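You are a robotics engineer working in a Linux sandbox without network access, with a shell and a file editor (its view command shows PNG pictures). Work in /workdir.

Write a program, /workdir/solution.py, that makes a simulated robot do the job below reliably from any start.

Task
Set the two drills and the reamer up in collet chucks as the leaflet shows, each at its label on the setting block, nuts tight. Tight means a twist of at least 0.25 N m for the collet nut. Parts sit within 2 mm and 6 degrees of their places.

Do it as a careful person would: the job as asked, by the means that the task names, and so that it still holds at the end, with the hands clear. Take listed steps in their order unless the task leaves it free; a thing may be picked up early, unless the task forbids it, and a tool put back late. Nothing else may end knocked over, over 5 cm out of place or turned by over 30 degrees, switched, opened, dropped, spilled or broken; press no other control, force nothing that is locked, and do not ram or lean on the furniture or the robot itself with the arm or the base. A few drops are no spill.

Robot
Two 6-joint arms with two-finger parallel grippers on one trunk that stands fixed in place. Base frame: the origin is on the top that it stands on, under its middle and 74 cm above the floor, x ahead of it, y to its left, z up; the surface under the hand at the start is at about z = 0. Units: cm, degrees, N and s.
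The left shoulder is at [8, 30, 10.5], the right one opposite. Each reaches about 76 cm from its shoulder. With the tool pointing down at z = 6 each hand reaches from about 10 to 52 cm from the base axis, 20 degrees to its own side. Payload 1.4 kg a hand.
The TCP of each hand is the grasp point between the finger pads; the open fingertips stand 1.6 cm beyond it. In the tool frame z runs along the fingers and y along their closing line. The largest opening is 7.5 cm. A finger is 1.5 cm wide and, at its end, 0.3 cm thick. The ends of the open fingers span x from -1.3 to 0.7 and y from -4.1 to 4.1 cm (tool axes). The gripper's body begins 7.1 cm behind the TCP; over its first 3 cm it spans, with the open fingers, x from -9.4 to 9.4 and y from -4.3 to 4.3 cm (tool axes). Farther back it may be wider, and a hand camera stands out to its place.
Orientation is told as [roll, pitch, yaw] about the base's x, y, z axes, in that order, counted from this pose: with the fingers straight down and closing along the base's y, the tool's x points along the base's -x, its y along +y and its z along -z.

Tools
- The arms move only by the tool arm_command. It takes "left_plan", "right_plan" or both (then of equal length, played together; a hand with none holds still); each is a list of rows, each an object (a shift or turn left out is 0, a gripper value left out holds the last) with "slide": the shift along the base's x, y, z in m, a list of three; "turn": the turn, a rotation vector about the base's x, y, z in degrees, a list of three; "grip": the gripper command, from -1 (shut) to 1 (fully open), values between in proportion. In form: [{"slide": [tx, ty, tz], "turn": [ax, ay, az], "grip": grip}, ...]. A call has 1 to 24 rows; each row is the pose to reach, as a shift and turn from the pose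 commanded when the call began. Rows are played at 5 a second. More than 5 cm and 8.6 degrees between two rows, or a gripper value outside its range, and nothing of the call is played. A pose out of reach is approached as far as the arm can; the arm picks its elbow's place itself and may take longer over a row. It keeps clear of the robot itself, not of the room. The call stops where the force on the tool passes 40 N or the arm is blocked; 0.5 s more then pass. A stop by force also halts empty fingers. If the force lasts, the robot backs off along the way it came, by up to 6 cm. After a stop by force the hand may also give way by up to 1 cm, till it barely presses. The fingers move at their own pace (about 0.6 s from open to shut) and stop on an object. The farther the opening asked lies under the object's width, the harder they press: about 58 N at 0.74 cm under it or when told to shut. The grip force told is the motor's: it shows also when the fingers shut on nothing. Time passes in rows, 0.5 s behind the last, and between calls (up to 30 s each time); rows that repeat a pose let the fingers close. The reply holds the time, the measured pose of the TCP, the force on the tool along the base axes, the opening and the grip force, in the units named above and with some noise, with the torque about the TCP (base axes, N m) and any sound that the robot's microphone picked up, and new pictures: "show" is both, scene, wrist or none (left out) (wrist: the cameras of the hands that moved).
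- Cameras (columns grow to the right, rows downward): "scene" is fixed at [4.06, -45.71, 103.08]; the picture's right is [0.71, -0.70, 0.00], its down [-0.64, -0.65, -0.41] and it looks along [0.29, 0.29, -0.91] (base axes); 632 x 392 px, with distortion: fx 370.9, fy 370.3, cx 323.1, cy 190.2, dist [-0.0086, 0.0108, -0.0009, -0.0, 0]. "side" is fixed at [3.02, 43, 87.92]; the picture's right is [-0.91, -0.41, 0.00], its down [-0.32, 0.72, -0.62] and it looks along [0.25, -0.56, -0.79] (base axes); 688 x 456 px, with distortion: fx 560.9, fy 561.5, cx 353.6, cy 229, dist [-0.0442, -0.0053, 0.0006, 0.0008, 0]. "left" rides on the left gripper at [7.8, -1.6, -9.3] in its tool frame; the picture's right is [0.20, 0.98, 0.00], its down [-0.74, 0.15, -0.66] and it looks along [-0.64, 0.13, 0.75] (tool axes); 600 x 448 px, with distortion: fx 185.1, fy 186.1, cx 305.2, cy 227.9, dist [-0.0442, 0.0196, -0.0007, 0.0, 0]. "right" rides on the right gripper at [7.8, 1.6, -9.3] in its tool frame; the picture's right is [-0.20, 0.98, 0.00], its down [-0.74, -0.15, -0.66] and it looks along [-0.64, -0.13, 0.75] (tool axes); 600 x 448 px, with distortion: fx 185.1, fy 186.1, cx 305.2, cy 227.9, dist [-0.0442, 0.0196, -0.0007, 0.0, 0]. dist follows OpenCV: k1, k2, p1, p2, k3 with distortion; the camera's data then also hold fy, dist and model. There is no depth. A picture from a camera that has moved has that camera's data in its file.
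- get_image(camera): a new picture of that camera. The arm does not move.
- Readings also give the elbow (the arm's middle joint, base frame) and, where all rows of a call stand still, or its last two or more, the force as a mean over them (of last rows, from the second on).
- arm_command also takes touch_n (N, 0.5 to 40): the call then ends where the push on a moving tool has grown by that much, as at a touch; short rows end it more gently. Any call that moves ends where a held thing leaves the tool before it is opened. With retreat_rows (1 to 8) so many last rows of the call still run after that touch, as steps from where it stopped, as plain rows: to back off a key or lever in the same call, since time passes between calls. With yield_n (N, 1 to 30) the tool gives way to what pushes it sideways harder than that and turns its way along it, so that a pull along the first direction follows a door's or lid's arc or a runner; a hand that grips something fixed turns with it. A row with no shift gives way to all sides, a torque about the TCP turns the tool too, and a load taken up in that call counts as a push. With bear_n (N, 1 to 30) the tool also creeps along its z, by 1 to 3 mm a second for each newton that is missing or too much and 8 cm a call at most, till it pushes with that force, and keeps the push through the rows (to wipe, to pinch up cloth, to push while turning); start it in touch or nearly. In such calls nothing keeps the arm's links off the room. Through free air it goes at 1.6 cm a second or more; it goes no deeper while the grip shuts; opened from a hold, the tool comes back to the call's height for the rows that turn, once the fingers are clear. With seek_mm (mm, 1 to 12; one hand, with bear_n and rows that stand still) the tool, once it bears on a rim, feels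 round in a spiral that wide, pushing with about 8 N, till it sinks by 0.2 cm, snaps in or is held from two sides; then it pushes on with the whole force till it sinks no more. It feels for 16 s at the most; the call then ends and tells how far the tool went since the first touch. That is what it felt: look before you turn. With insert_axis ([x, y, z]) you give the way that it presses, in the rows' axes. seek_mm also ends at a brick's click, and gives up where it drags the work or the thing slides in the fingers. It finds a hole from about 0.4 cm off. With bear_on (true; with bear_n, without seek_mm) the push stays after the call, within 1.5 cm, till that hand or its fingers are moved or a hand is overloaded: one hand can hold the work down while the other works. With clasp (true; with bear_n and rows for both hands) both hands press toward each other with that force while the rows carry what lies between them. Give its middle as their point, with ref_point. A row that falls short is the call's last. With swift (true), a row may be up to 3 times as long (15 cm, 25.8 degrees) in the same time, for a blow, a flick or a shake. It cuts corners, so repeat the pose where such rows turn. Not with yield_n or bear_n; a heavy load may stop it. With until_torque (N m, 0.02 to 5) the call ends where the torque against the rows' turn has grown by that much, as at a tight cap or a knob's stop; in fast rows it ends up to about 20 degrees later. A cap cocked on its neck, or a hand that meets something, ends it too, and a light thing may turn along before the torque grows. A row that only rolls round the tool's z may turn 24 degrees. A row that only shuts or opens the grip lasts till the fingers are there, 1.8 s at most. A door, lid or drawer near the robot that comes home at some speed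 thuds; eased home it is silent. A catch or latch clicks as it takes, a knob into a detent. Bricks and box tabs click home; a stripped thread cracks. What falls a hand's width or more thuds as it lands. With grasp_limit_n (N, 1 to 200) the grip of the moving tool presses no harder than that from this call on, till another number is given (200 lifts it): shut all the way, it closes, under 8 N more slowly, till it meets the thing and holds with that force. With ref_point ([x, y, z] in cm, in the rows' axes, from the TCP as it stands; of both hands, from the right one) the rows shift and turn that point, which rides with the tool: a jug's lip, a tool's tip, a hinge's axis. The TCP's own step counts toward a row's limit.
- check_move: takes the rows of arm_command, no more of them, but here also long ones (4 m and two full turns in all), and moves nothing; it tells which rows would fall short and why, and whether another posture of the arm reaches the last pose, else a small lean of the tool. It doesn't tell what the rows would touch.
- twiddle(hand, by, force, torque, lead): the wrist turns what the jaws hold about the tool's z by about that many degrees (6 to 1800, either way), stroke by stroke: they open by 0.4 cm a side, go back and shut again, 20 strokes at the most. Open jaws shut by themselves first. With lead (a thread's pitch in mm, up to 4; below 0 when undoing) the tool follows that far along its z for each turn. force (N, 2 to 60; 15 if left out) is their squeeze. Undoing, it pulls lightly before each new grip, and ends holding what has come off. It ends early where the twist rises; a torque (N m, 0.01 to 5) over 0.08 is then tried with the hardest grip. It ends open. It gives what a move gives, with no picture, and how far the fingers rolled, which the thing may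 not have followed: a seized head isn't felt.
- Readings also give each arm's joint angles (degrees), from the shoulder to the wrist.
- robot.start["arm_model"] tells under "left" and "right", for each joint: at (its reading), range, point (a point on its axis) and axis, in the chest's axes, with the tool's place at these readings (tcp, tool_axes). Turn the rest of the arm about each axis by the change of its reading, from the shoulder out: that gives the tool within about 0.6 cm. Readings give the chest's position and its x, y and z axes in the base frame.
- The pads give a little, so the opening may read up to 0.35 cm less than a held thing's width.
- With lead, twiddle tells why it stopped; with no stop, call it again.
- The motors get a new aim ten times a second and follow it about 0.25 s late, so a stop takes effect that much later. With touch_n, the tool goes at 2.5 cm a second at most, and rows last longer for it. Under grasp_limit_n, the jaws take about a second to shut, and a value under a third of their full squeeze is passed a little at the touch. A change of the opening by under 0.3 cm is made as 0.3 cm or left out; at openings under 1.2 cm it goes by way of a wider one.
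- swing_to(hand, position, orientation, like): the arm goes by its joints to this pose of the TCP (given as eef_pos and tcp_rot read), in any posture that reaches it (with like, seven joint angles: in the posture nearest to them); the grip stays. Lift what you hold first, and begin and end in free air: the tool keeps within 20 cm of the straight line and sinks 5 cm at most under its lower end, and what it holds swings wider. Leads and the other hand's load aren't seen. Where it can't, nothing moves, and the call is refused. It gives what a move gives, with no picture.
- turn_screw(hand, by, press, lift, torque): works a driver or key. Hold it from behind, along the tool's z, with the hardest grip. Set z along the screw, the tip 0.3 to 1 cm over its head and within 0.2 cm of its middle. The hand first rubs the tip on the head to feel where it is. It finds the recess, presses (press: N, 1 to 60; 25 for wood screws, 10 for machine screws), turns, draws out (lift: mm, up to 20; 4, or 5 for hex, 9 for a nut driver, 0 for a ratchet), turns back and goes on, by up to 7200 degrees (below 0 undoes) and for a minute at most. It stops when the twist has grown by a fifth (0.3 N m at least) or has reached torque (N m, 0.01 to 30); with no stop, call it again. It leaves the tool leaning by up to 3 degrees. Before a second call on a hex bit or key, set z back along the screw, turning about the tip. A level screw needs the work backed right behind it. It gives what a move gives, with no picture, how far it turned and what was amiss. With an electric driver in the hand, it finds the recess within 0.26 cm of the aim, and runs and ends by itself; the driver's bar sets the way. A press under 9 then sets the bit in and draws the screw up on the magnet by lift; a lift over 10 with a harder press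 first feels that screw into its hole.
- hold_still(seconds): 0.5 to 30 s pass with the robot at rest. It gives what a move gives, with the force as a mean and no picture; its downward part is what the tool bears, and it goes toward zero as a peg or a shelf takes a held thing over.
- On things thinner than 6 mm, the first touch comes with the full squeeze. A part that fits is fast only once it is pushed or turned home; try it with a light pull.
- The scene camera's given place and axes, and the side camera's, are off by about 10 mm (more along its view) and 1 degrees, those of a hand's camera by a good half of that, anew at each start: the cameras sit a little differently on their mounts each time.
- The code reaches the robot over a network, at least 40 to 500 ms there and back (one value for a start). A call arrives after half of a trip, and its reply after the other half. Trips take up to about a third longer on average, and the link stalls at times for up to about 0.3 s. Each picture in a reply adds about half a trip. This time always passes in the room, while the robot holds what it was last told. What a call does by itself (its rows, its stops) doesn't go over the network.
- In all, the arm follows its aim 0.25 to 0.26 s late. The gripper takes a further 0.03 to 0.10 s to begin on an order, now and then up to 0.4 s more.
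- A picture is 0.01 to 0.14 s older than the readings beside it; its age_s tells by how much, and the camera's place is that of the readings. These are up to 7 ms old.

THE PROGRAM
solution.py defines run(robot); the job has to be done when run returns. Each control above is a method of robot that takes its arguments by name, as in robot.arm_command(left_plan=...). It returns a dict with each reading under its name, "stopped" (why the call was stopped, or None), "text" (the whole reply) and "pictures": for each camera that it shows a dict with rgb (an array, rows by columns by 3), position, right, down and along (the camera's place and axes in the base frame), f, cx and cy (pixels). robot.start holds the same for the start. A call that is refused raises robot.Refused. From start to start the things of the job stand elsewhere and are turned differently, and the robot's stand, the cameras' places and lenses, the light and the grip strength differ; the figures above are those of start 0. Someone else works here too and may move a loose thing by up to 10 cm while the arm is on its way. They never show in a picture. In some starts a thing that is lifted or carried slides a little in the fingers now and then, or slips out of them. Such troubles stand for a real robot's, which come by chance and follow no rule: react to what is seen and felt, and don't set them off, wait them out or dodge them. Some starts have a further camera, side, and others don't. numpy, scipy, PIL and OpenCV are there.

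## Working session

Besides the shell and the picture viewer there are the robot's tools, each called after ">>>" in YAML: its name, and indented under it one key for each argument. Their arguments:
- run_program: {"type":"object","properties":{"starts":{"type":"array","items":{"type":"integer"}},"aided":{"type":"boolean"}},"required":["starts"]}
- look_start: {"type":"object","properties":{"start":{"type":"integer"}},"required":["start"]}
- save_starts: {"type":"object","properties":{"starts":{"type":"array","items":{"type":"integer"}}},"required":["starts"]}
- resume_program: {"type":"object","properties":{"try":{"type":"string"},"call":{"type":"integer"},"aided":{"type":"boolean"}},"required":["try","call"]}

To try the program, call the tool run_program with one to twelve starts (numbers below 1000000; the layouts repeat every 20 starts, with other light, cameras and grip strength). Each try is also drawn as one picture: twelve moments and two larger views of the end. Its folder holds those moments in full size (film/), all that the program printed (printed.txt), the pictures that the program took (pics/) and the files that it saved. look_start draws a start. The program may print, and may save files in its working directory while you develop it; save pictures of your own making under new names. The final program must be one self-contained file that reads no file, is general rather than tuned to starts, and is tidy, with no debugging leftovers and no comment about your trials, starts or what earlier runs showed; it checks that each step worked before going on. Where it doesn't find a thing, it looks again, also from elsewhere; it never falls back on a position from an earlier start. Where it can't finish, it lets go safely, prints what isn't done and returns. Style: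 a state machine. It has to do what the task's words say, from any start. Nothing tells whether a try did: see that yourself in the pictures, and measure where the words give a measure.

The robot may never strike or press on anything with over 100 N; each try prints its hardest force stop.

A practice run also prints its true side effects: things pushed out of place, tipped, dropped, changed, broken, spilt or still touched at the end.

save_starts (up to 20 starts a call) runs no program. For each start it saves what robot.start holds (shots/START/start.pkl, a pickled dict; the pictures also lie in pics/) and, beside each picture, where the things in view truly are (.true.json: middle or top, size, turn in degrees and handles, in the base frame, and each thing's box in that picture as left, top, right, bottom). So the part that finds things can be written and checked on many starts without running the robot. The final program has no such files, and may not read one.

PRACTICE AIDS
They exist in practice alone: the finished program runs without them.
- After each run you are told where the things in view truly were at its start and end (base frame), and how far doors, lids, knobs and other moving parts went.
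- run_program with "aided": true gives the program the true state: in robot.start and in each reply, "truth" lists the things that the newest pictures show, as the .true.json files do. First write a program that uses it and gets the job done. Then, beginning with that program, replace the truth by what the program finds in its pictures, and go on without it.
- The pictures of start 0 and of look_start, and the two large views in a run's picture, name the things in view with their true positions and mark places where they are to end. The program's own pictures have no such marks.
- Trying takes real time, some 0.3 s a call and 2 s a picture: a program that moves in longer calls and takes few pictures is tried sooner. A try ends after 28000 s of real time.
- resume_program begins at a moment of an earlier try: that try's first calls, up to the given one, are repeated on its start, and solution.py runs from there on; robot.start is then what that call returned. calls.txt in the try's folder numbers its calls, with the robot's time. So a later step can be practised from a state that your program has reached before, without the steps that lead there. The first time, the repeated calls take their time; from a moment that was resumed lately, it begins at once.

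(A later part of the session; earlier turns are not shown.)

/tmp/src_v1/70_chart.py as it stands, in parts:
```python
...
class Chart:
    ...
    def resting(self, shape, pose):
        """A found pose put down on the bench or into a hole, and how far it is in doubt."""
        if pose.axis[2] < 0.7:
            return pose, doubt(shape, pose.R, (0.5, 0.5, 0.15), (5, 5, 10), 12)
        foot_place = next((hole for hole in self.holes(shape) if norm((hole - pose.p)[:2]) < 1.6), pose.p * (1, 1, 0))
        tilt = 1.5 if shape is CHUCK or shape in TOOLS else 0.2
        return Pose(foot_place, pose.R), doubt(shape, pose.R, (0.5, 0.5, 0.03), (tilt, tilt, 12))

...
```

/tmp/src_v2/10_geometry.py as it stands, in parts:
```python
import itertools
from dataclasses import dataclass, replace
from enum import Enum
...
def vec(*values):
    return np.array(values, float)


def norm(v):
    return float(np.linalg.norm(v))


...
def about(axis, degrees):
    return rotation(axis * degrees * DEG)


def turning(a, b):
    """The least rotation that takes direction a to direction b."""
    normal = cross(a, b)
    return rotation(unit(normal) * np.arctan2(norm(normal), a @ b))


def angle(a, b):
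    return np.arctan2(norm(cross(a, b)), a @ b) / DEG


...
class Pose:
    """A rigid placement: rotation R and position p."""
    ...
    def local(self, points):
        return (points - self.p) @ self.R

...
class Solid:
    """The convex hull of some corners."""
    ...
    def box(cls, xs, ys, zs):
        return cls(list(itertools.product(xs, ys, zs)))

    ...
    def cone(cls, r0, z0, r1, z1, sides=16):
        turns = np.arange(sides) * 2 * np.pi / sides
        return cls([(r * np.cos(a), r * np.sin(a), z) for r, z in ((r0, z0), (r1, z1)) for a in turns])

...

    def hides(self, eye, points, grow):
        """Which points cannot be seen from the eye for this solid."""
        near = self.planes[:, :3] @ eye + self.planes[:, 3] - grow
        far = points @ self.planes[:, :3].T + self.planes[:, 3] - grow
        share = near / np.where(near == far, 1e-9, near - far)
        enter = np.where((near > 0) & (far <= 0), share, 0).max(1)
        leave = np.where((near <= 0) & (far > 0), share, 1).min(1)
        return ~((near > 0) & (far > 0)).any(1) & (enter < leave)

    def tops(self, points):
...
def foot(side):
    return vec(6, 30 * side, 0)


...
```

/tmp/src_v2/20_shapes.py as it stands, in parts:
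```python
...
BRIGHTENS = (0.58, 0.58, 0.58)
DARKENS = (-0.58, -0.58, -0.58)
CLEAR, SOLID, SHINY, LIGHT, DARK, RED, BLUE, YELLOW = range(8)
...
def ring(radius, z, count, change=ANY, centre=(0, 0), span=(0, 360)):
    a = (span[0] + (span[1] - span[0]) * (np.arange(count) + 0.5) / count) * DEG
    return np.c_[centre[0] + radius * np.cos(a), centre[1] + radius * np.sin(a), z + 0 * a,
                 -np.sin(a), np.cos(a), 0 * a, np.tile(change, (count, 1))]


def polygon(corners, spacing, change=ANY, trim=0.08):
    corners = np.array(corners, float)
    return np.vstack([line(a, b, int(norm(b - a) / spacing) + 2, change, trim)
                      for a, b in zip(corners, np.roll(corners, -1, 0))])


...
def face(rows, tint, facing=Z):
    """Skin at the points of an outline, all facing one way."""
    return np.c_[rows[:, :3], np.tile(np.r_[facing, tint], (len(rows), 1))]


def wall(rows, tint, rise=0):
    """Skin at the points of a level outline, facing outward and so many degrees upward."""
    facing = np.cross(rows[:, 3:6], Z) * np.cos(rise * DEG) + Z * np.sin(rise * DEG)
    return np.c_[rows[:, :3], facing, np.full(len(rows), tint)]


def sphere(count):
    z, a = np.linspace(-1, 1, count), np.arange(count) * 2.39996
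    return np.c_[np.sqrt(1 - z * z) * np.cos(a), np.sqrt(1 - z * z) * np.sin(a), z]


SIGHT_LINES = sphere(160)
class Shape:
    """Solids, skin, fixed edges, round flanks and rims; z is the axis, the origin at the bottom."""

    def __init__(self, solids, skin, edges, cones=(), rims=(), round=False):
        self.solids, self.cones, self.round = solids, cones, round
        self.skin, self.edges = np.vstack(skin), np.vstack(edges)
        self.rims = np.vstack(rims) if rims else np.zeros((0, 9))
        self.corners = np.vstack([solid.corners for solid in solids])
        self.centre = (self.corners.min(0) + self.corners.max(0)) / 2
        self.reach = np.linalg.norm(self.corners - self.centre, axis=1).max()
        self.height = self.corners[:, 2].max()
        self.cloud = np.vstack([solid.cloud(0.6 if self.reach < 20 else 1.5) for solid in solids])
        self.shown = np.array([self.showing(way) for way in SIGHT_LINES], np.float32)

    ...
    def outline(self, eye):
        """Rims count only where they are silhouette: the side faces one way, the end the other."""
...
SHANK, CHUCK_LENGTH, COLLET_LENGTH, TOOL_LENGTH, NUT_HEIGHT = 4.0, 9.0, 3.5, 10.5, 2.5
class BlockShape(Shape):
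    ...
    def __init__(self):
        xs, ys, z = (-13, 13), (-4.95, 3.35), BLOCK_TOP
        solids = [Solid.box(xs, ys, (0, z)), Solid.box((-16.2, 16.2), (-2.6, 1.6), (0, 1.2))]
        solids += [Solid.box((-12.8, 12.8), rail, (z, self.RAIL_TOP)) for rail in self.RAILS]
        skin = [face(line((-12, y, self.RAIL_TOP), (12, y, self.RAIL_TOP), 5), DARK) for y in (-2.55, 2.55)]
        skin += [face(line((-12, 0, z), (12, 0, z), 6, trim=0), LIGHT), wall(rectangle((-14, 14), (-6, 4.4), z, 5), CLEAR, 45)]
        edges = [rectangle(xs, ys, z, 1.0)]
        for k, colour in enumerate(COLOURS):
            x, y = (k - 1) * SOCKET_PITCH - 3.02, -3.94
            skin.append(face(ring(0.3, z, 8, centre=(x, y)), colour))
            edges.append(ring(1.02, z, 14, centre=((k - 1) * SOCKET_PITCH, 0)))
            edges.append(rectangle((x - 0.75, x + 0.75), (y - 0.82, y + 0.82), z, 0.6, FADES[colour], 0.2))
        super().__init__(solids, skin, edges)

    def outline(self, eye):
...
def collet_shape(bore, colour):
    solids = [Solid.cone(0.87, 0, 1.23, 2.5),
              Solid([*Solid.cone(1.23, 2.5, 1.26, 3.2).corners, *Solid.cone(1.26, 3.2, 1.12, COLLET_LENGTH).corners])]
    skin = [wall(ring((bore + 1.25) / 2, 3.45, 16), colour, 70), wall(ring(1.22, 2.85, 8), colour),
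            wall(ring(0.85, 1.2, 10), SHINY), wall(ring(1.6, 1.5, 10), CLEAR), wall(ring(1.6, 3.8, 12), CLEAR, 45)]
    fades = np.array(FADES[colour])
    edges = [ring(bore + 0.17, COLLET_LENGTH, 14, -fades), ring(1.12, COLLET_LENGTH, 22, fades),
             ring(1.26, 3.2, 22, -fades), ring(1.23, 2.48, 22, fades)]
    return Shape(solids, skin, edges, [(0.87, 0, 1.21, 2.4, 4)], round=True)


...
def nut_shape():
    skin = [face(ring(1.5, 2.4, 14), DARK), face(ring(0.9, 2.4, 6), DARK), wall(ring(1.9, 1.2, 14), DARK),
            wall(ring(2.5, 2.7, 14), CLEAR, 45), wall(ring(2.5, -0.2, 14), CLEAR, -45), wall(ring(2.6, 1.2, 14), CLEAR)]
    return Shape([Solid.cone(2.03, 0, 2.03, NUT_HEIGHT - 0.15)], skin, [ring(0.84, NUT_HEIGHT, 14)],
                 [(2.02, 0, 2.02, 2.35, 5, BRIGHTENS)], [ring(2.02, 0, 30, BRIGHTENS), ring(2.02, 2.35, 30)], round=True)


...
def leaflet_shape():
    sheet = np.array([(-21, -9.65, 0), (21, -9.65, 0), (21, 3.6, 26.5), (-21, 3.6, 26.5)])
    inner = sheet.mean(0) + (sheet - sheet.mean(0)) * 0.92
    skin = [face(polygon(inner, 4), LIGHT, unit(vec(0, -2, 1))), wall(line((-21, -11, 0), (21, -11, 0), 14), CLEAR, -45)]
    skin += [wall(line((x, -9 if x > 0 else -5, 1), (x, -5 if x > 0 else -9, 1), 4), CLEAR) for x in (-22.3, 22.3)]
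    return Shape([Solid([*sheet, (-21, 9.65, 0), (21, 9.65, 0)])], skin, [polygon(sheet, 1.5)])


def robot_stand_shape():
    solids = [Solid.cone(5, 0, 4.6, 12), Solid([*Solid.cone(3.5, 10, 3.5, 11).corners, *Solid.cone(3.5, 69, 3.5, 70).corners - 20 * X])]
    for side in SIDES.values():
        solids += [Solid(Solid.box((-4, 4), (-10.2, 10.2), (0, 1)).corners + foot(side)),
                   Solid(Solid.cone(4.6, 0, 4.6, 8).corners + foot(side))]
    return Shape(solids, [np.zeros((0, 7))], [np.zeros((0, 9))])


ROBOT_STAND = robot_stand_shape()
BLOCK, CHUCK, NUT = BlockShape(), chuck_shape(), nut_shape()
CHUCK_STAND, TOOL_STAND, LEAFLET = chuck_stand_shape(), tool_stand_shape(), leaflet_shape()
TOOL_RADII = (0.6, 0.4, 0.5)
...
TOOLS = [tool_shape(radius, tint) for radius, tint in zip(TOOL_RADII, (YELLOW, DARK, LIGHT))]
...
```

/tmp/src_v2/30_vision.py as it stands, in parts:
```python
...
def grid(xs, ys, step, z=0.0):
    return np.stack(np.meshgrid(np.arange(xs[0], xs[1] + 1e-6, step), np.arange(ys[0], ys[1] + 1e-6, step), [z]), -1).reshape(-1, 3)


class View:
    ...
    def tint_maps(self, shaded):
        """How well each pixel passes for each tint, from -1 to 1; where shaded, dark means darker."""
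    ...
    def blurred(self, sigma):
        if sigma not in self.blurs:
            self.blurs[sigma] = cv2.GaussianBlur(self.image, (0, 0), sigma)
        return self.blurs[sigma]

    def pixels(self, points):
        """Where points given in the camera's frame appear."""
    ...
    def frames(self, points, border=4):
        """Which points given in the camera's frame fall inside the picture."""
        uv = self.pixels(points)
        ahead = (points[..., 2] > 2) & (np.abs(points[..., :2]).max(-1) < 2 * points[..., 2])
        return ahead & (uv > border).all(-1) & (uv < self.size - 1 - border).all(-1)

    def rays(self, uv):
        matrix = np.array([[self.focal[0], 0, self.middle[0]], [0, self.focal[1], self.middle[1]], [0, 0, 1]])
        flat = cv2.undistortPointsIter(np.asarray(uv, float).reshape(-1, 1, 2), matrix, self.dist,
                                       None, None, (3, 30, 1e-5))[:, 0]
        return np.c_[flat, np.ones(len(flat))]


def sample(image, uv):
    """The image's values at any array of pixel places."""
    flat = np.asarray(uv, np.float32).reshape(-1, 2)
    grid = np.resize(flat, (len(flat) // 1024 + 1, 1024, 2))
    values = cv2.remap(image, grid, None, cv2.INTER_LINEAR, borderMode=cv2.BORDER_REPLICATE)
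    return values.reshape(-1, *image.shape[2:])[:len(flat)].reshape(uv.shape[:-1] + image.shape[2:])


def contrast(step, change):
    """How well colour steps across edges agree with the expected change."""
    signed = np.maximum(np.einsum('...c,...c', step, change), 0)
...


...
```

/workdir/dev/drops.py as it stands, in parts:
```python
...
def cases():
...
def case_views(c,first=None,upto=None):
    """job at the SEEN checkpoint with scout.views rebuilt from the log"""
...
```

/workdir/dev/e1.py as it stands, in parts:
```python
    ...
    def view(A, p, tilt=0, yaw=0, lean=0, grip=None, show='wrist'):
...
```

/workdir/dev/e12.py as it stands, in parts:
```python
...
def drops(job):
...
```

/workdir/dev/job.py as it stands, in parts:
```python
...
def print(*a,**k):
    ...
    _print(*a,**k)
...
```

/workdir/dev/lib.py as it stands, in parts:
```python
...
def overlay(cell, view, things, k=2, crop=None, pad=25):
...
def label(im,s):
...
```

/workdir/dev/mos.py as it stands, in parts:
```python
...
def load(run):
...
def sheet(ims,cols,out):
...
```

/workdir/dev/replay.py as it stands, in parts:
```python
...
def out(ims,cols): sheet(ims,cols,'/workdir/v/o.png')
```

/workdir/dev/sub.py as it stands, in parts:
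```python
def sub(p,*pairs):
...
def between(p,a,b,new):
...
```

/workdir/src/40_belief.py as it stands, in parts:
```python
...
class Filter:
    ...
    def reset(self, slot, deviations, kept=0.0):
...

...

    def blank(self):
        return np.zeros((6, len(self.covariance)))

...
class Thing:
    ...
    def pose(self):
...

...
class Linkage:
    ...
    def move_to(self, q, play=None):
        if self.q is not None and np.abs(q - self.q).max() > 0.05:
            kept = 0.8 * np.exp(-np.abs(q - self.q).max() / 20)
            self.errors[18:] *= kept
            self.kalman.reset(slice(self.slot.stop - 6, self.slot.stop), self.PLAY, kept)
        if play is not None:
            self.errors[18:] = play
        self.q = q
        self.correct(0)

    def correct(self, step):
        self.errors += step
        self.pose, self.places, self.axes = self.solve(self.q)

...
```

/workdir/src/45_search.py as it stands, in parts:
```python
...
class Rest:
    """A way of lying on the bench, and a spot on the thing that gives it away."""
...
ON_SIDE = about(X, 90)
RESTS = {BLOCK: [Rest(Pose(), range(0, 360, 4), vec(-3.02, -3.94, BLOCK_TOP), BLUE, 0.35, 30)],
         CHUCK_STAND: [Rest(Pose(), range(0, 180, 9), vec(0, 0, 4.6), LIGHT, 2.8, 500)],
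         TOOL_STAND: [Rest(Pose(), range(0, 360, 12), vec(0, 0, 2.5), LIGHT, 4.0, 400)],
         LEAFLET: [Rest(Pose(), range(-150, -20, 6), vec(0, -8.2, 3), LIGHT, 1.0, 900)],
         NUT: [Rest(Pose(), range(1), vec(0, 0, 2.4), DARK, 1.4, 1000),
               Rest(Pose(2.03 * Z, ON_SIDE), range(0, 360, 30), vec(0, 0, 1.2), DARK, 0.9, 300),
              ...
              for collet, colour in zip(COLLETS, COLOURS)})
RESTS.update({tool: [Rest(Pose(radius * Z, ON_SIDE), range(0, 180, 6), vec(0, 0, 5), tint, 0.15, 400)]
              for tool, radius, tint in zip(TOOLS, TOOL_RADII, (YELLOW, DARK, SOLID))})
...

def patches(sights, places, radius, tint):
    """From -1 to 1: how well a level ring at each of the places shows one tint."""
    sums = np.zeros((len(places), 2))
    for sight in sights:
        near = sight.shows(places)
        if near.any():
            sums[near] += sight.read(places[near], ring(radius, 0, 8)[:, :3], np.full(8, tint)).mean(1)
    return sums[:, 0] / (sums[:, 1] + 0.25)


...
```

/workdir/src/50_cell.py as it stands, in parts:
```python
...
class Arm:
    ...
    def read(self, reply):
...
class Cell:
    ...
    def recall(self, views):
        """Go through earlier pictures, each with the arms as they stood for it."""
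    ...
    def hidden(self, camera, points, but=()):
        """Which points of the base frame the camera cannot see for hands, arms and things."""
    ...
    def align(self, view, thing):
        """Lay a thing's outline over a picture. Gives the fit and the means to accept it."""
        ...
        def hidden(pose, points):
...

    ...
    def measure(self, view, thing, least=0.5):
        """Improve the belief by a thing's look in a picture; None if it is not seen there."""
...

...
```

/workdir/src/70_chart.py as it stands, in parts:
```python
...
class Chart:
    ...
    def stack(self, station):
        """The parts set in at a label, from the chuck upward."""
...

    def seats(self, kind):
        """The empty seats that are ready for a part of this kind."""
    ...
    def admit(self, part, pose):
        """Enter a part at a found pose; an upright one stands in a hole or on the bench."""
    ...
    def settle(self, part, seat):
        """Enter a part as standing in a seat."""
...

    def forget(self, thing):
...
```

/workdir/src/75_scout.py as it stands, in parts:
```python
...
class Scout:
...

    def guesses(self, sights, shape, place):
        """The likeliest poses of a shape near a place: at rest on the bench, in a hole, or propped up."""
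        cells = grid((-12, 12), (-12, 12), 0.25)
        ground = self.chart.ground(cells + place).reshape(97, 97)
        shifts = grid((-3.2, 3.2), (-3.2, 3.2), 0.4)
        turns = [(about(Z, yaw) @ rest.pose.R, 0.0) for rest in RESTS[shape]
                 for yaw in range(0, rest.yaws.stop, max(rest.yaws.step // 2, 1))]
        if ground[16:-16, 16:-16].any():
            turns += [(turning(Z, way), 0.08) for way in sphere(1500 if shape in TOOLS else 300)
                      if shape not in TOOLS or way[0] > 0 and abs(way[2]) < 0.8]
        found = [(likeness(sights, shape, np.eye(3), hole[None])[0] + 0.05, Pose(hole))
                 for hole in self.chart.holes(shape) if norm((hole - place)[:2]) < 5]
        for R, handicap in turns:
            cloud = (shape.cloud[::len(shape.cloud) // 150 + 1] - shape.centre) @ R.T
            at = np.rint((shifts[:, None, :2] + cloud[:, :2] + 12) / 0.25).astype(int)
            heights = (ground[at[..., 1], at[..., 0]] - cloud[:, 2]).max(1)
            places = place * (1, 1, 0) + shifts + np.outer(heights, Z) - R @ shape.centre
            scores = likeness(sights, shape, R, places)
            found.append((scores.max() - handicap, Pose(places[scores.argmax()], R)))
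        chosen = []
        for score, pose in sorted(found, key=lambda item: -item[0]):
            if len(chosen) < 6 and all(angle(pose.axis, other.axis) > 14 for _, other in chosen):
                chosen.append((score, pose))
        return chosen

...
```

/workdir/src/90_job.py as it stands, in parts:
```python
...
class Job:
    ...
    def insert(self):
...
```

View /workdir/v/o.png

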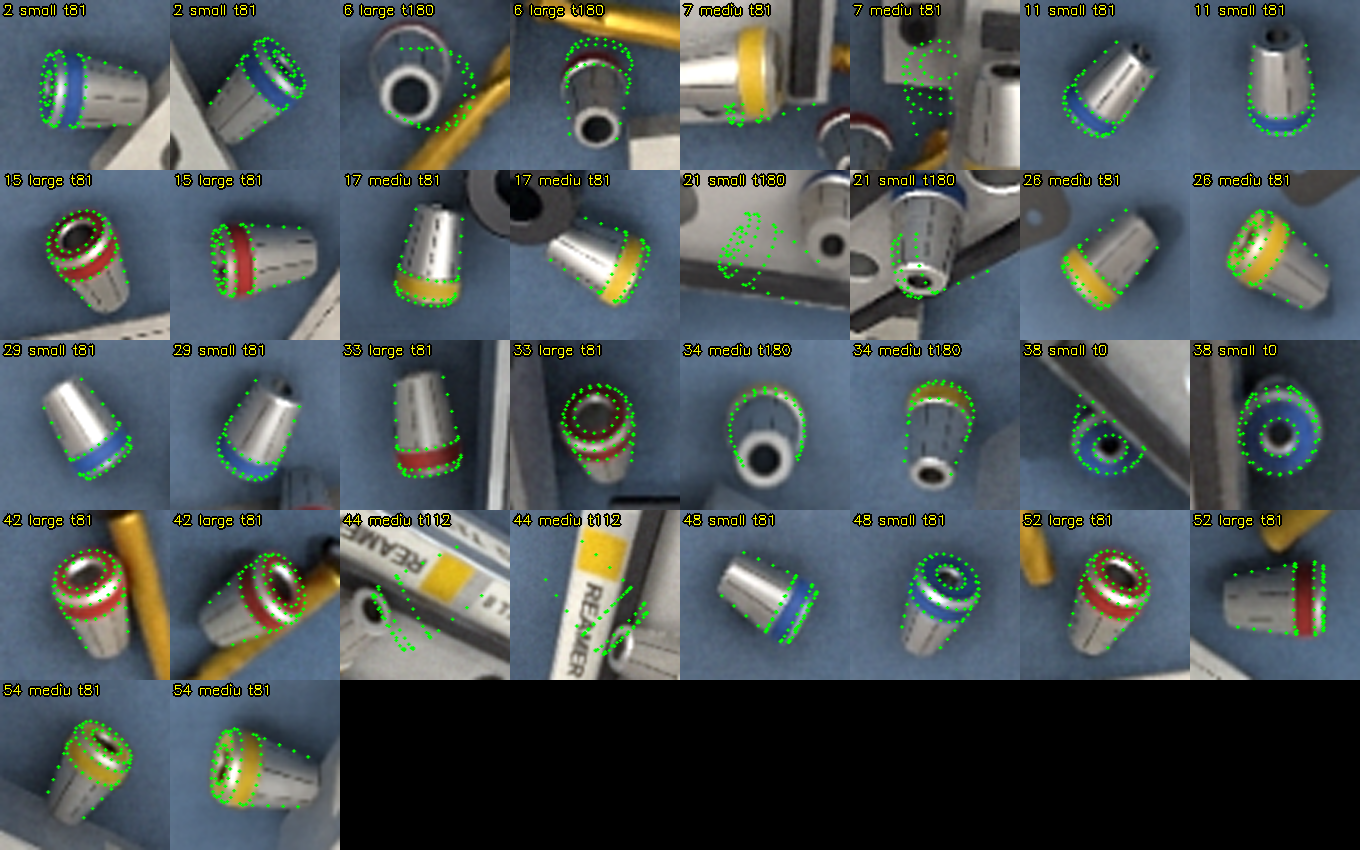

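```bash
cd /workdir; cat > dev/d3.py <<'E'
exec(open('/workdir/dev/drops.py').read())
ims=[]
C=cases()
for n in map(int,sys.argv[1:]):
    c=C[n]; job=case_views(c); L=load(c['run'])
    sc=[i for i in range(c['call']) if 'scene' in (L[i][2].get('pictures') or {})]
    a,b=(L[i][2]['pictures']['scene']['rgb'].astype(np.float32) for i in (sc[-2],sc[-1]))
    a,b=(np.log(cv2.GaussianBlur(x,(0,0),0.9)+8) for x in (a,b))
    d=b-a; d-=np.median(d,(0,1)); d=np.linalg.norm(d,axis=2)
    v=[v for v in job.scout.views if v.camera.name=='scene'][0]
    uv=v.pixels(v.camera.pose.local(c['c']))
    im=cv2.cvtColor(np.clip(d*400,0,255).astype(np.uint8),cv2.COLOR_GRAY2BGR)
    cv2.circle(im,tuple(int(x) for x in uv),22,(0,0,255),1)
    ims.append(label(im[40:340,90:540].copy(),'%d %s'%(n,c['name'])))
    if len(ims)==1: ims.append(L[sc[-1]][2]['pictures']['scene']['rgb'][40:340,90:540,::-1].copy())
out(ims,3)
E
python3 dev/d3.py 5 14 7 21 22 31 38 44
```

```text
(no output)
```

View /workdir/v/o.png

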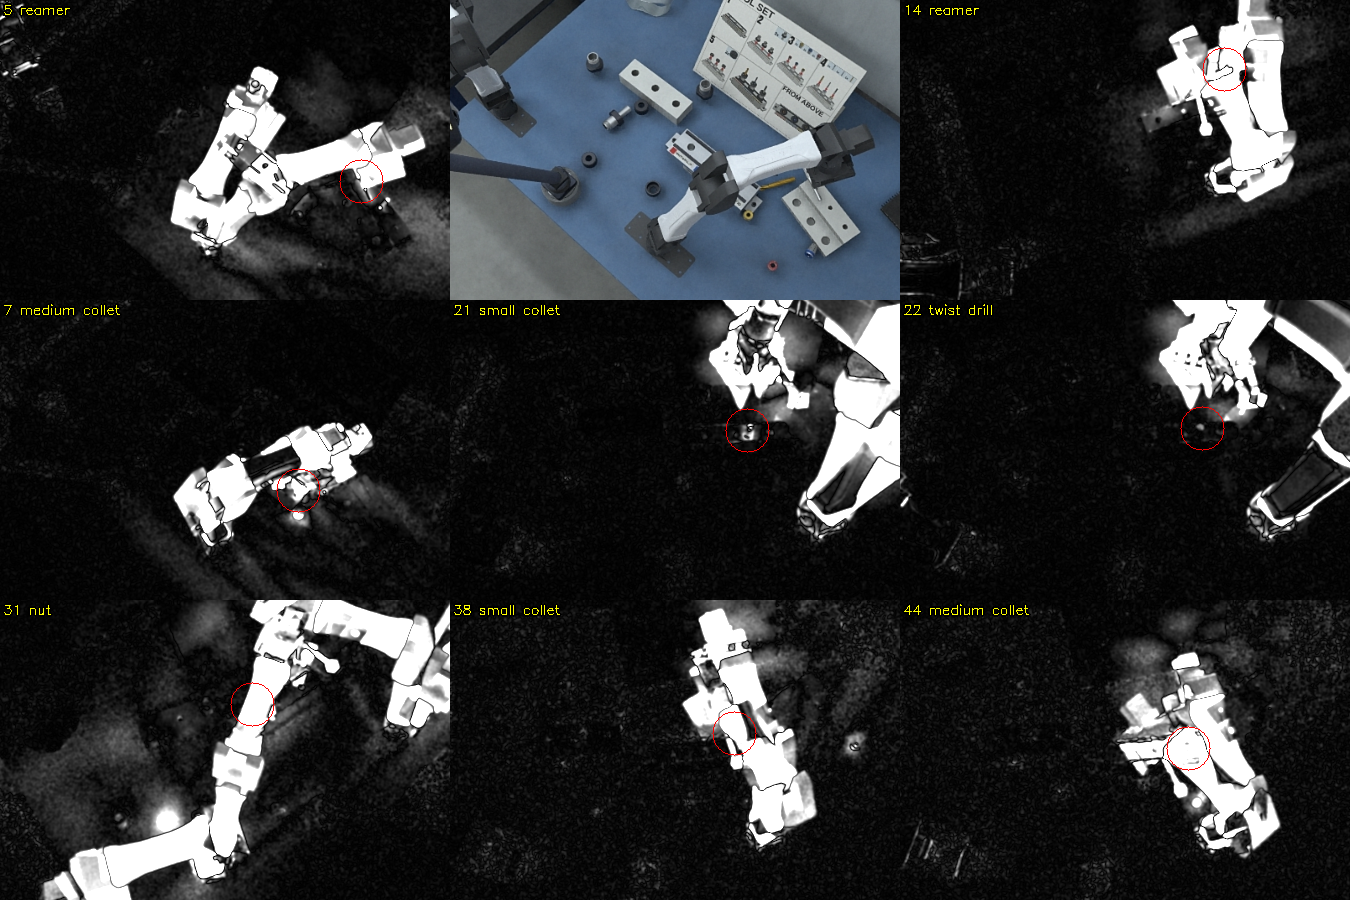

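```bash
cd /workdir; cp -r src /tmp/src_v3; cat dev/sub.py; cat > /tmp/ed.py <<'E'
import sys; sys.path.insert(0,'/workdir/dev')
from sub import *
sub('10_geometry.py',('''    def hides(self, eye, points, grow):
        """Which points cannot be seen from the eye for this solid."""
''','''    def entry(self, eye, points, grow):
        """At what share of the way from the eye to each point the solid begins; 1 where it is missed."""
'''),('''        return ~((near > 0) & (far > 0)).any(1) & (enter < leave)
''','''        return np.where(~((near > 0) & (far > 0)).any(1) & (enter < leave), enter, 1)

    def hides(self, eye, points, grow):
        return self.entry(eye, points, grow) < 1
'''),('from dataclasses','from contextlib import contextmanager\nfrom dataclasses'))
sub('20_shapes.py',('''    """Solids, skin, fixed edges, round flanks and rims; z is the axis, the origin at the bottom."""

    def __init__(self, solids, skin, edges, cones=(), rims=(), round=False):
        self.solids, self.cones, self.round = solids, cones, round
''','''    """Solids, skin, fixed edges, round flanks, rims and patterned places; z is the axis, the origin at the foot."""

    def __init__(self, solids, skin, edges, cones=(), rims=(), marks=(), round=False):
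        self.solids, self.cones, self.marks, self.round = solids, cones, marks, round
'''),
('''        super().__init__(solids, skin, edges)
''','''        super().__init__(solids, skin, edges, marks=[*solids[2:], Solid.box(xs, (-4.95, -2.9), (z - 0.1, z))])
'''),
('''            wall(ring(0.85, 1.2, 10), SHINY), wall(ring(1.6, 1.5, 10), CLEAR), wall(ring(1.6, 3.8, 12), CLEAR, 45)]
''','''            wall(ring(0.85, 1.2, 10), SHINY), face(ring((bore + 0.95) / 2, 0, 12), LIGHT, -Z),
            wall(ring(1.6, 1.5, 10), CLEAR), wall(ring(1.6, 3.8, 12), CLEAR, 45)]
'''),
('''             ring(1.26, 3.2, 22, -fades), ring(1.23, 2.48, 22, fades)]
''','''             ring(1.26, 3.2, 22, -fades), ring(1.23, 2.48, 22, fades),
             ring(0.87, 0, 18), ring(bore + 0.02, 0, 12, DARKENS)]
'''),
('''    return Shape([Solid.cone(2.03, 0, 2.03, NUT_HEIGHT - 0.15)], skin, [ring(0.84, NUT_HEIGHT, 14)],
''','''    skin.append(face(ring(1.8, 0, 14), DARK, -Z))
    edges = [ring(0.84, NUT_HEIGHT, 14, BRIGHTENS), ring(1.6, 0, 26, DARKENS)]
    return Shape([Solid.cone(2.03, 0, 2.03, NUT_HEIGHT - 0.15)], skin, edges,
'''),
('''    return Shape([Solid([*sheet, (-21, 9.65, 0), (21, 9.65, 0)])], skin, [polygon(sheet, 1.5)])
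''','''    corners = np.array([*sheet, (-21, 9.65, 0), (21, 9.65, 0)])
    return Shape([Solid(corners)], skin, [polygon(sheet, 1.5)], marks=[Solid(corners * 1.07)])
'''),
('''    return Shape(solids, [np.zeros((0, 7))], [np.zeros((0, 9))])


ROBOT_STAND = robot_stand_shape()
''','''    return obstacle(solids)


def obstacle(solids):
    return Shape(solids, [np.zeros((0, 7))], [np.zeros((0, 9))])


ROBOT_STAND, WALL = robot_stand_shape(), obstacle([Solid.box((-60, 60), (0, 0.5), (0, 50))])
'''))
sub('40_belief.py',('''    def blank(self):
''','''    @contextmanager
    def supposing(self):
        """Whatever is taken in meanwhile is forgotten afterwards."""
        covariance, states = self.covariance.copy(), [dict(vars(member)) for member in self.members]
        yield
        self.covariance = covariance
        for member, state in zip(self.members, states):
            vars(member).update(state)

    def blank(self):
'''),
('''            self.errors[18:] *= kept
            self.kalman.reset(slice(self.slot.stop - 6, self.slot.stop), self.PLAY, kept)
        if play is not None:
            self.errors[18:] = play
''','''            self.kalman.reset(slice(self.slot.stop - 6, self.slot.stop), self.PLAY, kept)
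            play = self.errors[18:] * kept if play is None else play
        if play is not None:
            self.errors = np.r_[self.errors[:18], play]
'''),('self.errors += step','self.errors = self.errors + step'))
between('45_search.py','RESTS.update({tool','def patches','''RESTS.update({tool: [Rest(Pose(radius * Z, ON_SIDE), range(0, 180, 6), vec(0, 0, 5), tint, 0.15, 400),
                     Rest(Pose(), range(1), vec(0, 0, 5), tint, 0.15, 400)]
              for tool, radius, tint in zip(TOOLS, TOOL_RADII, (YELLOW, DARK, SOLID))})
BOXES = (BLOCK, CHUCK_STAND, TOOL_STAND)


class Sight:
    """A picture prepared for searching: known things and the arms tell nothing, plain boxes are background."""

    def __init__(self, cell, view, but=()):
        self.view, self.pose = view, view.camera.pose
        eye, ends = self.pose.p, view.ends()
        things = [thing for thing in cell.things if thing not in but]
        boxes = [thing for thing in things if thing.shape in BOXES]
        shares, masked = np.ones(len(ends)), cell.hidden(view.camera, ends, [*but, *boxes])
        for thing in things:
            for solid in thing.shape.solids if thing in boxes else ():
                shares = np.minimum(shares, solid.entry(thing.pose.local(eye), thing.pose.local(ends), 0))
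            for solid in thing.shape.marks:
                masked |= solid.hides(thing.pose.local(eye), thing.pose.local(ends), 0.1)
        on_box = view.spread(shares < 1, 3)
        maps = view.tint_maps(on_box)
        told = np.repeat(1 - view.spread(masked, 5)[None], len(maps), 0)
        told[:, [0, -1]] = told[:, :, [0, -1]] = 0
        maps[CLEAR] += on_box * (-maps[DARK] - maps[CLEAR])
        told[[SOLID, SHINY, LIGHT]] *= 1 - on_box
        heights = np.broadcast_to(np.minimum(view.spread((1 - shares) * eye[2], 3) / 10, 1), told.shape)
        self.atlas = (np.stack([maps * told, told, heights], -1) * 127 + 127.5).astype(np.uint8)
        self.atlas = self.atlas.reshape(-1, *self.atlas.shape[2:])

    def shows(self, points):
        return self.view.frames(self.pose.local(points), -40)

    def pixels(self, places, offsets):
        points = self.pose.local(places).astype(np.float32)[:, None] + (offsets @ self.pose.R).astype(np.float32)
        return np.clip(self.view.pixels(points), 0, self.view.size - 1)

    def read(self, places, offsets, tints):
        """Agreement with the tints, and how much is told, at the offsets from each place."""
        uv = self.pixels(places, offsets)
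        uv[..., 1] += tints * self.view.size[1]
        values = sample(self.atlas, uv) / np.float32(127) - 1
        sharpness = np.minimum(self.view.focal[0] / np.linalg.norm(places - self.pose.p, axis=1) / 6, 1)
        in_front = np.maximum(places[:, 2:] + offsets[:, 2], 0) > values[..., 2] * 10 - 0.7
        return values[..., :2] * (sharpness[:, None] * in_front)[..., None]


def likeness(sights, shape, R, places):
    """From -1 to 1: how well the colours of a shape, turned by R, fit the pictures at each of the places."""
    tints = shape.skin[:, 6]
    shine = np.where(tints == SHINY, np.clip(2 * shape.skin[:, 3:6] @ R[2], 0, 1), 1)
    groups = np.c_[tints != CLEAR, tints == CLEAR, tints == RESTS[shape][0].tint] * shine[:, None]
    sums = np.zeros((len(places), 2, 3))
    for sight in sights:
        near = sight.shows(places + R @ shape.centre)
        if near.any():
            ways = (sight.pose.p - places[near]) @ R - shape.centre
            weight = shape.shown[(ways @ SIGHT_LINES.T).argmax(1)]
            values = sight.read(places[near], shape.skin[:, :3] @ R.T, tints) * weight[..., None]
            sums[near] += values.transpose(0, 2, 1) @ groups / (weight @ groups + 0.1)[:, None]
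    body, around, telltale = (sums[:, 0] / (sums[:, 1] + 0.25)).T
    return body - 0.4 * np.maximum(body - around, 0) - 0.6 * np.maximum(body - telltale, 0)


def crispness(sight, shape, R, places):
    """How well the outline of a shape, turned by R, lies on a picture's edges at each of some places close together."""
    middle = places.mean(0)[None]
    eye = (sight.pose.p - middle[0]) @ R
    edges = shape.outline(eye)
    edges = edges[~np.any([solid.hides(eye, edges[:, :3], -0.07) for solid in shape.solids], 0)]
    offsets = edges[:, :3] @ R.T
    along = (sight.pixels(middle, offsets + 0.1 * edges[:, 3:6] @ R.T) - sight.pixels(middle, offsets))[0]
    normals = along[:, ::-1] * (-1.8, 1.8) / (np.linalg.norm(along, axis=1, keepdims=True) + 1e-6)
    uv, image = sight.pixels(places, offsets), sight.view.blurred(1.2)
    step = contrast(sample(image, uv + normals) - sample(image, uv - normals), edges[:, 6:])
    told = sight.read(places, offsets, np.full(len(edges), CLEAR))[..., 1]
    return ((step / (step + 10) - 0.3) * told).sum(1) / (len(edges) + 1)


''')
sub('30_vision.py',('''    def rays(self, uv):
''','''    def ends(self):
        """Where the lines of sight through every fourth pixel meet the bench."""
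        pose = self.camera.pose
        rays = self.rays(grid((1.5, self.size[0]), (1.5, self.size[1]), 4)[:, :2]) @ pose.R.T
        return pose.p + rays * (pose.p[2] / np.maximum(-rays[:, 2], 0.1))[:, None]

    def spread(self, values, grow):
        """A picture of values that are given for every fourth pixel, with the high ones grown."""
        small = values.astype(np.float32).reshape(int((self.size[1] + 2.5) / 4), -1)
        return cv2.dilate(cv2.resize(small, tuple(self.size.astype(int))), np.ones((grow, grow)))

    def rays(self, uv):
'''))
E
python3 /tmp/ed.py; grep -n "def face\|DARKENS" src/20_shapes.py
```

```text
def sub(p,*pairs):
    p='/workdir/src/'+p if not p.startswith('/') else p
    s=open(p).read()
    for a,b in pairs:
        assert a in s,(p,a)
        s=s.replace(a,b)
    open(p,'w').write(s)
def between(p,a,b,new):
    p='/workdir/src/'+p if not p.startswith('/') else p
    s=open(p).read(); i=s.index(a); j=s.index(b,i+1) if b else len(s)
    open(p,'w').write(s[:i]+new+s[j:])
8:DARKENS = (-0.58, -0.58, -0.58)
49:def face(rows, tint, facing=Z):
160:             ring(0.87, 0, 18), ring(bore + 0.02, 0, 12, DARKENS)]
177:    edges = [ring(0.84, NUT_HEIGHT, 14, BRIGHTENS), ring(1.6, 0, 26, DARKENS)]
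```

```bash
cd /workdir; cat > /tmp/ed.py <<'E'
import sys; sys.path.insert(0,'/workdir/dev')
from sub import *
sub('20_shapes.py',('ring(0.84, NUT_HEIGHT, 14, BRIGHTENS)','ring(0.84, NUT_HEIGHT, 14)'))
between('75_scout.py','    def guesses(',None,'''    def resting(self, shape, place):
        """For each way that a shape can be turned, the places near a spot where it would stay so."""
        ground = self.chart.ground(grid((-12, 12), (-12, 12), 0.25) + place).reshape(97, 97)
        props = cv2.dilate(ground, np.ones((5, 5)))
        shifts = grid((-3.6, 3.6), (-3.6, 3.6), 0.3)
        turns = [about(Z, yaw) @ rest.pose.R for rest in RESTS[shape]
                 for yaw in range(0, rest.yaws.stop, max(rest.yaws.step // 2, 1))]
        if ground[16:-16, 16:-16].any():
            turns += [turning(Z, way) for way in sphere(1500 if shape in TOOLS else 300)
                      if shape not in TOOLS or way[0] > 0]
        points = np.vstack([shape.corners, shape.cloud[::len(shape.cloud) // 80 + 1]]) - shape.centre
        for R in turns:
            cloud = points @ R.T
            cells = tuple(np.rint((shifts[:, None, :2] + cloud[:, :2] + 12) / 0.25).astype(int).T[::-1])
            heights = (ground[cells].T - cloud[:, 2]).max(1)
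            touching = heights[:, None] + cloud[:, 2] - props[cells].T < 0.12
            borne = (touching @ (cloud @ ring(1, 0, 8)[:, :3].T > -0.35)).all(1)
            if borne.any():
                yield R, place * (1, 1, 0) + shifts[borne] + np.outer(heights[borne], Z) - R @ shape.centre

    def guesses(self, sights, part, place):
        """The likeliest poses of a part near a place: at rest on something, propped up, or in a hole."""
        shape, found = part.shape, []
        holes = self.chart.holes(shape) + [seat.pose().p for seat in self.chart.seats(part.kind)]
        options = [(np.eye(3), hole[None]) for hole in holes if norm((hole - place)[:2]) < 5]
        for R, places in options + list(self.resting(shape, place)):
            scores = likeness(sights, shape, R, places) / 2
            scores += np.mean([crispness(sight, shape, R, places) for sight in sights], 0) * 2
            found.append((scores.max(), Pose(places[scores.argmax()], R)))
        chosen = []
        for _, pose in sorted(found, key=lambda item: -item[0]):
            if len(chosen) < 6 and all(angle(pose.axis, other.axis) > 14 for other in chosen):
                chosen.append(pose)
        return chosen

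    def suppose(self, part, pose, views, sights):
        """Fit a part to all the views from a guess. Gives how well that goes, and the pose it comes to."""
        cell = self.cell
        with cell.kalman.supposing():
            self.chart.admit(part, pose)
            for view in cell.recall(views):
                cell.measure(view, part, 0.2)
            fits = [fit for view in cell.recall(views) if (fit := cell.align(view, part)[0])]
            support = sum(fit.support * fit.length for fit in fits) / (sum(fit.length for fit in fits) + 40)
            colours = likeness(sights, part.shape, part.pose.R, part.pose.p[None])[0]
            self.dbg.append((support, colours, angle(pose.axis,Z), angle(part.pose.axis,Z), part.centre))
            return support + colours / 3, part.pose

    def examine(self, part, place):
        """Make out a part's pose near a place in the last two pictures; False if it is not there."""
        cell, chart, views = self.cell, self.chart, self.views[-2:]
        sights = self.sights(last=2)
        self.dbg=[]
        trials = [self.suppose(part, pose @ Pose(R=about(Z, spin)), views, sights)
                  for pose in self.guesses(sights, part, place) for spin in part.spins]
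        score, pose = max(trials, key=lambda trial: trial[0])
        self.best=self.dbg[int(np.argmax([t[0] for t in trials]))]
        chart.admit(part, pose)
        for view in cell.recall(views):
            cell.measure(view, part, 0.3)
        if score < 0.6:
            chart.forget(part)
            self.refuted.append((part.shape, place))
            return False
        for seat in chart.seats(part.kind):
            if norm(part.pose.p - seat.pose().p) < 0.6 and angle(part.pose.axis, Z) < 6:
                chart.settle(part, seat)
        return True


''')
E
python3 /tmp/ed.py; cat > dev/d2.py <<'E'
exec(open('/workdir/dev/drops.py').read())
ims=[]; rng=np.random.default_rng(0)
for n,c in enumerate(cases()):
    if sys.argv[1] in c['name'] or (sys.argv[1]=='drill' and c['name']=='reamer') or str(n) in sys.argv[1:]:
        job=case_views(c); part=job.chart.parts[c['i']]; t=time.process_time()
        job.chart.forget=lambda p:None
        ok=job.scout.examine(part,c['c']+np.r_[rng.uniform(-1.5,1.5,2),0]); b=job.scout.best
        others=[d[0]+d[1]/3 for d in job.scout.dbg if abs(d[3]-b[3])>15 or norm(d[4]-b[4])>1]
        print(n,c['name'],c['tilt'],ok,'tilt %.0f'%angle(part.pose.axis,Z),part.centre-c['c'],'sup %.2f col %.2f'%b[:2],'=%.2f'%(b[0]+b[1]/3),'next %.2f'%max(others,default=0),'%.1fs'%(time.process_time()-t),flush=True)
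        for v in job.cell.recall(job.scout.views[-2:]):
            ims.append(label(overlay(job.cell,v,[part],170,part,12),'%d %s t%d'%(n,c['name'][:5],c['tilt'])))
sheet(ims,8,'/workdir/v/%s.png'%sys.argv[1])
E
(python3 dev/d2.py collet > /tmp/a.txt; python3 dev/d2.py chuck >> /tmp/a.txt) & (python3 dev/d2.py nut > /tmp/b.txt;  python3 dev/d2.py drill >> /tmp/b.txt); wait; cat /tmp/a.txt /tmp/b.txt
```

```text
2 small collet 81.0 True tilt 81 [-0.41 -0.13  0.01] sup 0.65 col 0.44 =0.79 next 0.43 3.6s
6 large collet 180.0 False tilt 178 [-0.25 -0.1   0.01] sup 0.50 col 0.21 =0.57 next 0.27 3.9s
7 medium collet 81.0 False tilt 87 [-0.3  -0.29  0.21] sup 0.47 col 0.09 =0.50 next 0.47 3.7s
11 small collet 81.0 False tilt 79 [-0.7  -0.56  0.11] sup 0.50 col 0.03 =0.51 next 0.00 1.2s
15 large collet 81.0 True tilt 81 [-0.34 -0.26  0.04] sup 0.63 col 0.64 =0.85 next 0.10 1.2s
17 medium collet 81.0 True tilt 81 [-0.29 -0.13 -0.  ] sup 0.48 col 0.53 =0.66 next 0.00 3.7s
21 small collet 180.0 False tilt 179 [-0.31 -0.11  0.01] sup 0.54 col 0.06 =0.56 next 0.38 4.0s
26 medium collet 81.0 True tilt 80 [-0.24 -0.16  0.15] sup 0.46 col 0.58 =0.66 next 0.00 3.7s
29 small collet 81.0 True tilt 78 [-0.15 -0.61  0.03] sup 0.53 col 0.31 =0.63 next 0.04 3.6s
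33 large collet 81.0 True tilt 79 [-0.06 -0.56 -0.14] sup 0.50 col 0.44 =0.64 next 0.16 3.8s
34 medium collet 180.0 False tilt 177 [-0.21 -0.4   0.02] sup 0.46 col 0.28 =0.55 next 0.23 3.6s
38 small collet 0.0 False tilt 7 [ 0.16  0.48 -0.06] sup 0.30 col 0.57 =0.49 next 0.43 3.6s
42 large collet 81.0 True tilt 81 [0.21 0.45 0.05] sup 0.64 col 0.66 =0.86 next 0.43 3.8s
44 medium collet 112.0 True tilt 110 [0.28 0.18 0.25] sup 0.45 col 0.50 =0.62 next 0.36 4.0s
48 small collet 81.0 True tilt 79 [-0.21 -0.38  0.03] sup 0.54 col 0.58 =0.74 next 0.28 3.4s
52 large collet 81.0 True tilt 81 [-0.29 -0.42  0.09] sup 0.57 col 0.47 =0.73 next 0.26 3.7s
54 medium collet 81.0 True tilt 78 [-0.24 -0.31 -0.08] sup 0.55 col 0.62 =0.75 next 0.30 3.6s
8 chuck 0.0 True tilt 1 [-0.18 -0.16 -0.17] sup 0.64 col 0.69 =0.87 next 0.74 6.0s
18 chuck 90.0 True tilt 91 [-0.25 -0.18 -0.01] sup 0.64 col 0.51 =0.81 next 0.44 4.0s
27 chuck 90.0 True tilt 90 [ 0.02  0.01 -0.15] sup 0.57 col 0.43 =0.71 next 0.47 3.5s
35 chuck 0.0 True tilt 0 [ 0.06 -0.46  0.  ] sup 0.74 col 0.70 =0.97 next 0.30 6.6s
45 chuck 90.0 True tilt 92 [ 0.41  0.12 -0.13] sup 0.56 col 0.74 =0.81 next 0.46 5.9s
55 chuck 70.0 False tilt 77 [-0.28 -0.39  0.39] sup 0.42 col 0.37 =0.55 next 0.36 6.0s
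0 nut 0.0 True tilt 1 [-0.19 -0.11 -0.13] sup 0.61 col 0.69 =0.84 next 0.48 2.9s
4 nut 180.0 True tilt 177 [-0.29 -0.17  0.48] sup 0.61 col 0.60 =0.81 next 0.73 3.1s
9 nut 0.0 True tilt 0 [-0.25 -0.22 -0.13] sup 0.70 col 0.86 =0.99 next 0.67 3.0s
13 nut 0.0 True tilt 0 [-0.44 -0.2  -0.13] sup 0.69 col 0.86 =0.98 next 0.63 3.0s
16 nut 0.0 True tilt 0 [-0.32 -0.23 -0.13] sup 0.68 col 0.86 =0.97 next 0.69 3.0s
19 nut 90.0 True tilt 88 [ 0.05 -0.01 -0.11] sup 0.59 col 0.58 =0.78 next 0.00 1.0s
23 nut 0.0 True tilt 0 [ 0.01 -0.17 -0.12] sup 0.70 col 0.83 =0.97 next 0.68 2.9s
25 nut 90.0 True tilt 91 [-0.22 -0.09  0.36] sup 0.50 col 0.54 =0.68 next 0.54 2.9s
31 nut 0.0 True tilt 2 [ 0.21 -0.64 -0.19] sup 0.64 col 0.78 =0.90 next 0.00 2.9s
36 nut 0.0 True tilt 0 [-0.2   0.35 -0.12] sup 0.58 col 0.72 =0.82 next 0.59 2.8s
40 nut 0.0 True tilt 0 [-0.03  0.15 -0.12] sup 0.63 col 0.83 =0.90 next 0.68 2.9s
43 nut 0.0 True tilt 0 [ 0.16  0.16 -0.13] sup 0.56 col 0.71 =0.80 next 0.55 2.9s
46 nut 180.0 True tilt 67 [ 0.33 -0.23 -0.01] sup 0.37 col 0.71 =0.60 next 0.55 2.6s
50 nut 180.0 True tilt 178 [-0.14 -0.31  0.69] sup 0.60 col 0.81 =0.87 next 0.76 2.9s
53 nut 90.0 True tilt 93 [-0.05 -0.33 -0.2 ] sup 0.47 col 0.52 =0.64 next 0.52 2.4s
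1 spot drill 90.0 True tilt 89 [-0.01 -0.26  0.02] sup 0.52 col 0.81 =0.79 next 0.62 3.1s
3 twist drill 90.0 True tilt 90 [-0.08 -0.22  0.07] sup 0.66 col 0.84 =0.94 next 0.52 3.5s
5 reamer 90.0 False tilt 87 [-0.43 -0.23 -0.23] sup 0.48 col 0.24 =0.56 next 0.46 4.0s
10 spot drill 90.0 True tilt 88 [0.12 0.05 0.4 ] sup 0.62 col 0.74 =0.86 next 0.78 3.0s
12 twist drill 0.0 True tilt 180 [-0.49 -0.32 -0.26] sup 0.53 col 0.75 =0.78 next 0.78 3.4s
14 reamer 0.0 True tilt 103 [ 1.11 -6.25 -3.31] sup 0.69 col 0.00 =0.69 next 0.64 3.3s
20 spot drill 0.0 True tilt 180 [ 0.07 -0.25 -0.65] sup 0.66 col 0.86 =0.95 next 0.90 2.7s
22 twist drill 90.0 False tilt 96 [-1.3   0.45  0.6 ] sup 0.60 col -0.25 =0.51 next 0.47 3.4s
24 reamer 121.0 True tilt 68 [ 0.17 -0.12 -0.64] sup 0.55 col 0.15 =0.60 next 0.59 3.7s
28 spot drill 90.0 True tilt 90 [ 0.71 -0.74 -0.44] sup 0.57 col 0.81 =0.84 next 0.44 3.4s
30 twist drill 90.0 True tilt 91 [-0.03 -0.69 -0.02] sup 0.68 col 0.82 =0.95 next 0.55 2.5s
32 reamer 99.0 True tilt 99 [ 0.32 -0.85 -0.03] sup 0.67 col 0.19 =0.74 next 0.63 2.8s
37 spot drill 90.0 True tilt 90 [0.18 0.37 0.21] sup 0.65 col 0.87 =0.94 next 0.87 2.6s
39 twist drill 90.0 True tilt 90 [ 0.22  0.36 -0.05] sup 0.68 col 0.79 =0.94 next 0.44 2.3s
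41 reamer 90.0 True tilt 91 [0.24 0.38 0.09] sup 0.66 col 0.02 =0.67 next 0.56 3.9s
47 spot drill 90.0 True tilt 91 [ 0.01 -0.6  -0.08] sup 0.68 col 0.81 =0.95 next 0.59 2.6s
49 twist drill 0.0 True tilt 1 [-0.19 -0.41 -0.16] sup 0.64 col 0.85 =0.93 next 0.92 2.8s
51 reamer 90.0 True tilt 90 [-0.39 -0.37  0.3 ] sup 0.73 col 0.30 =0.83 next 0.73 3.3s
```

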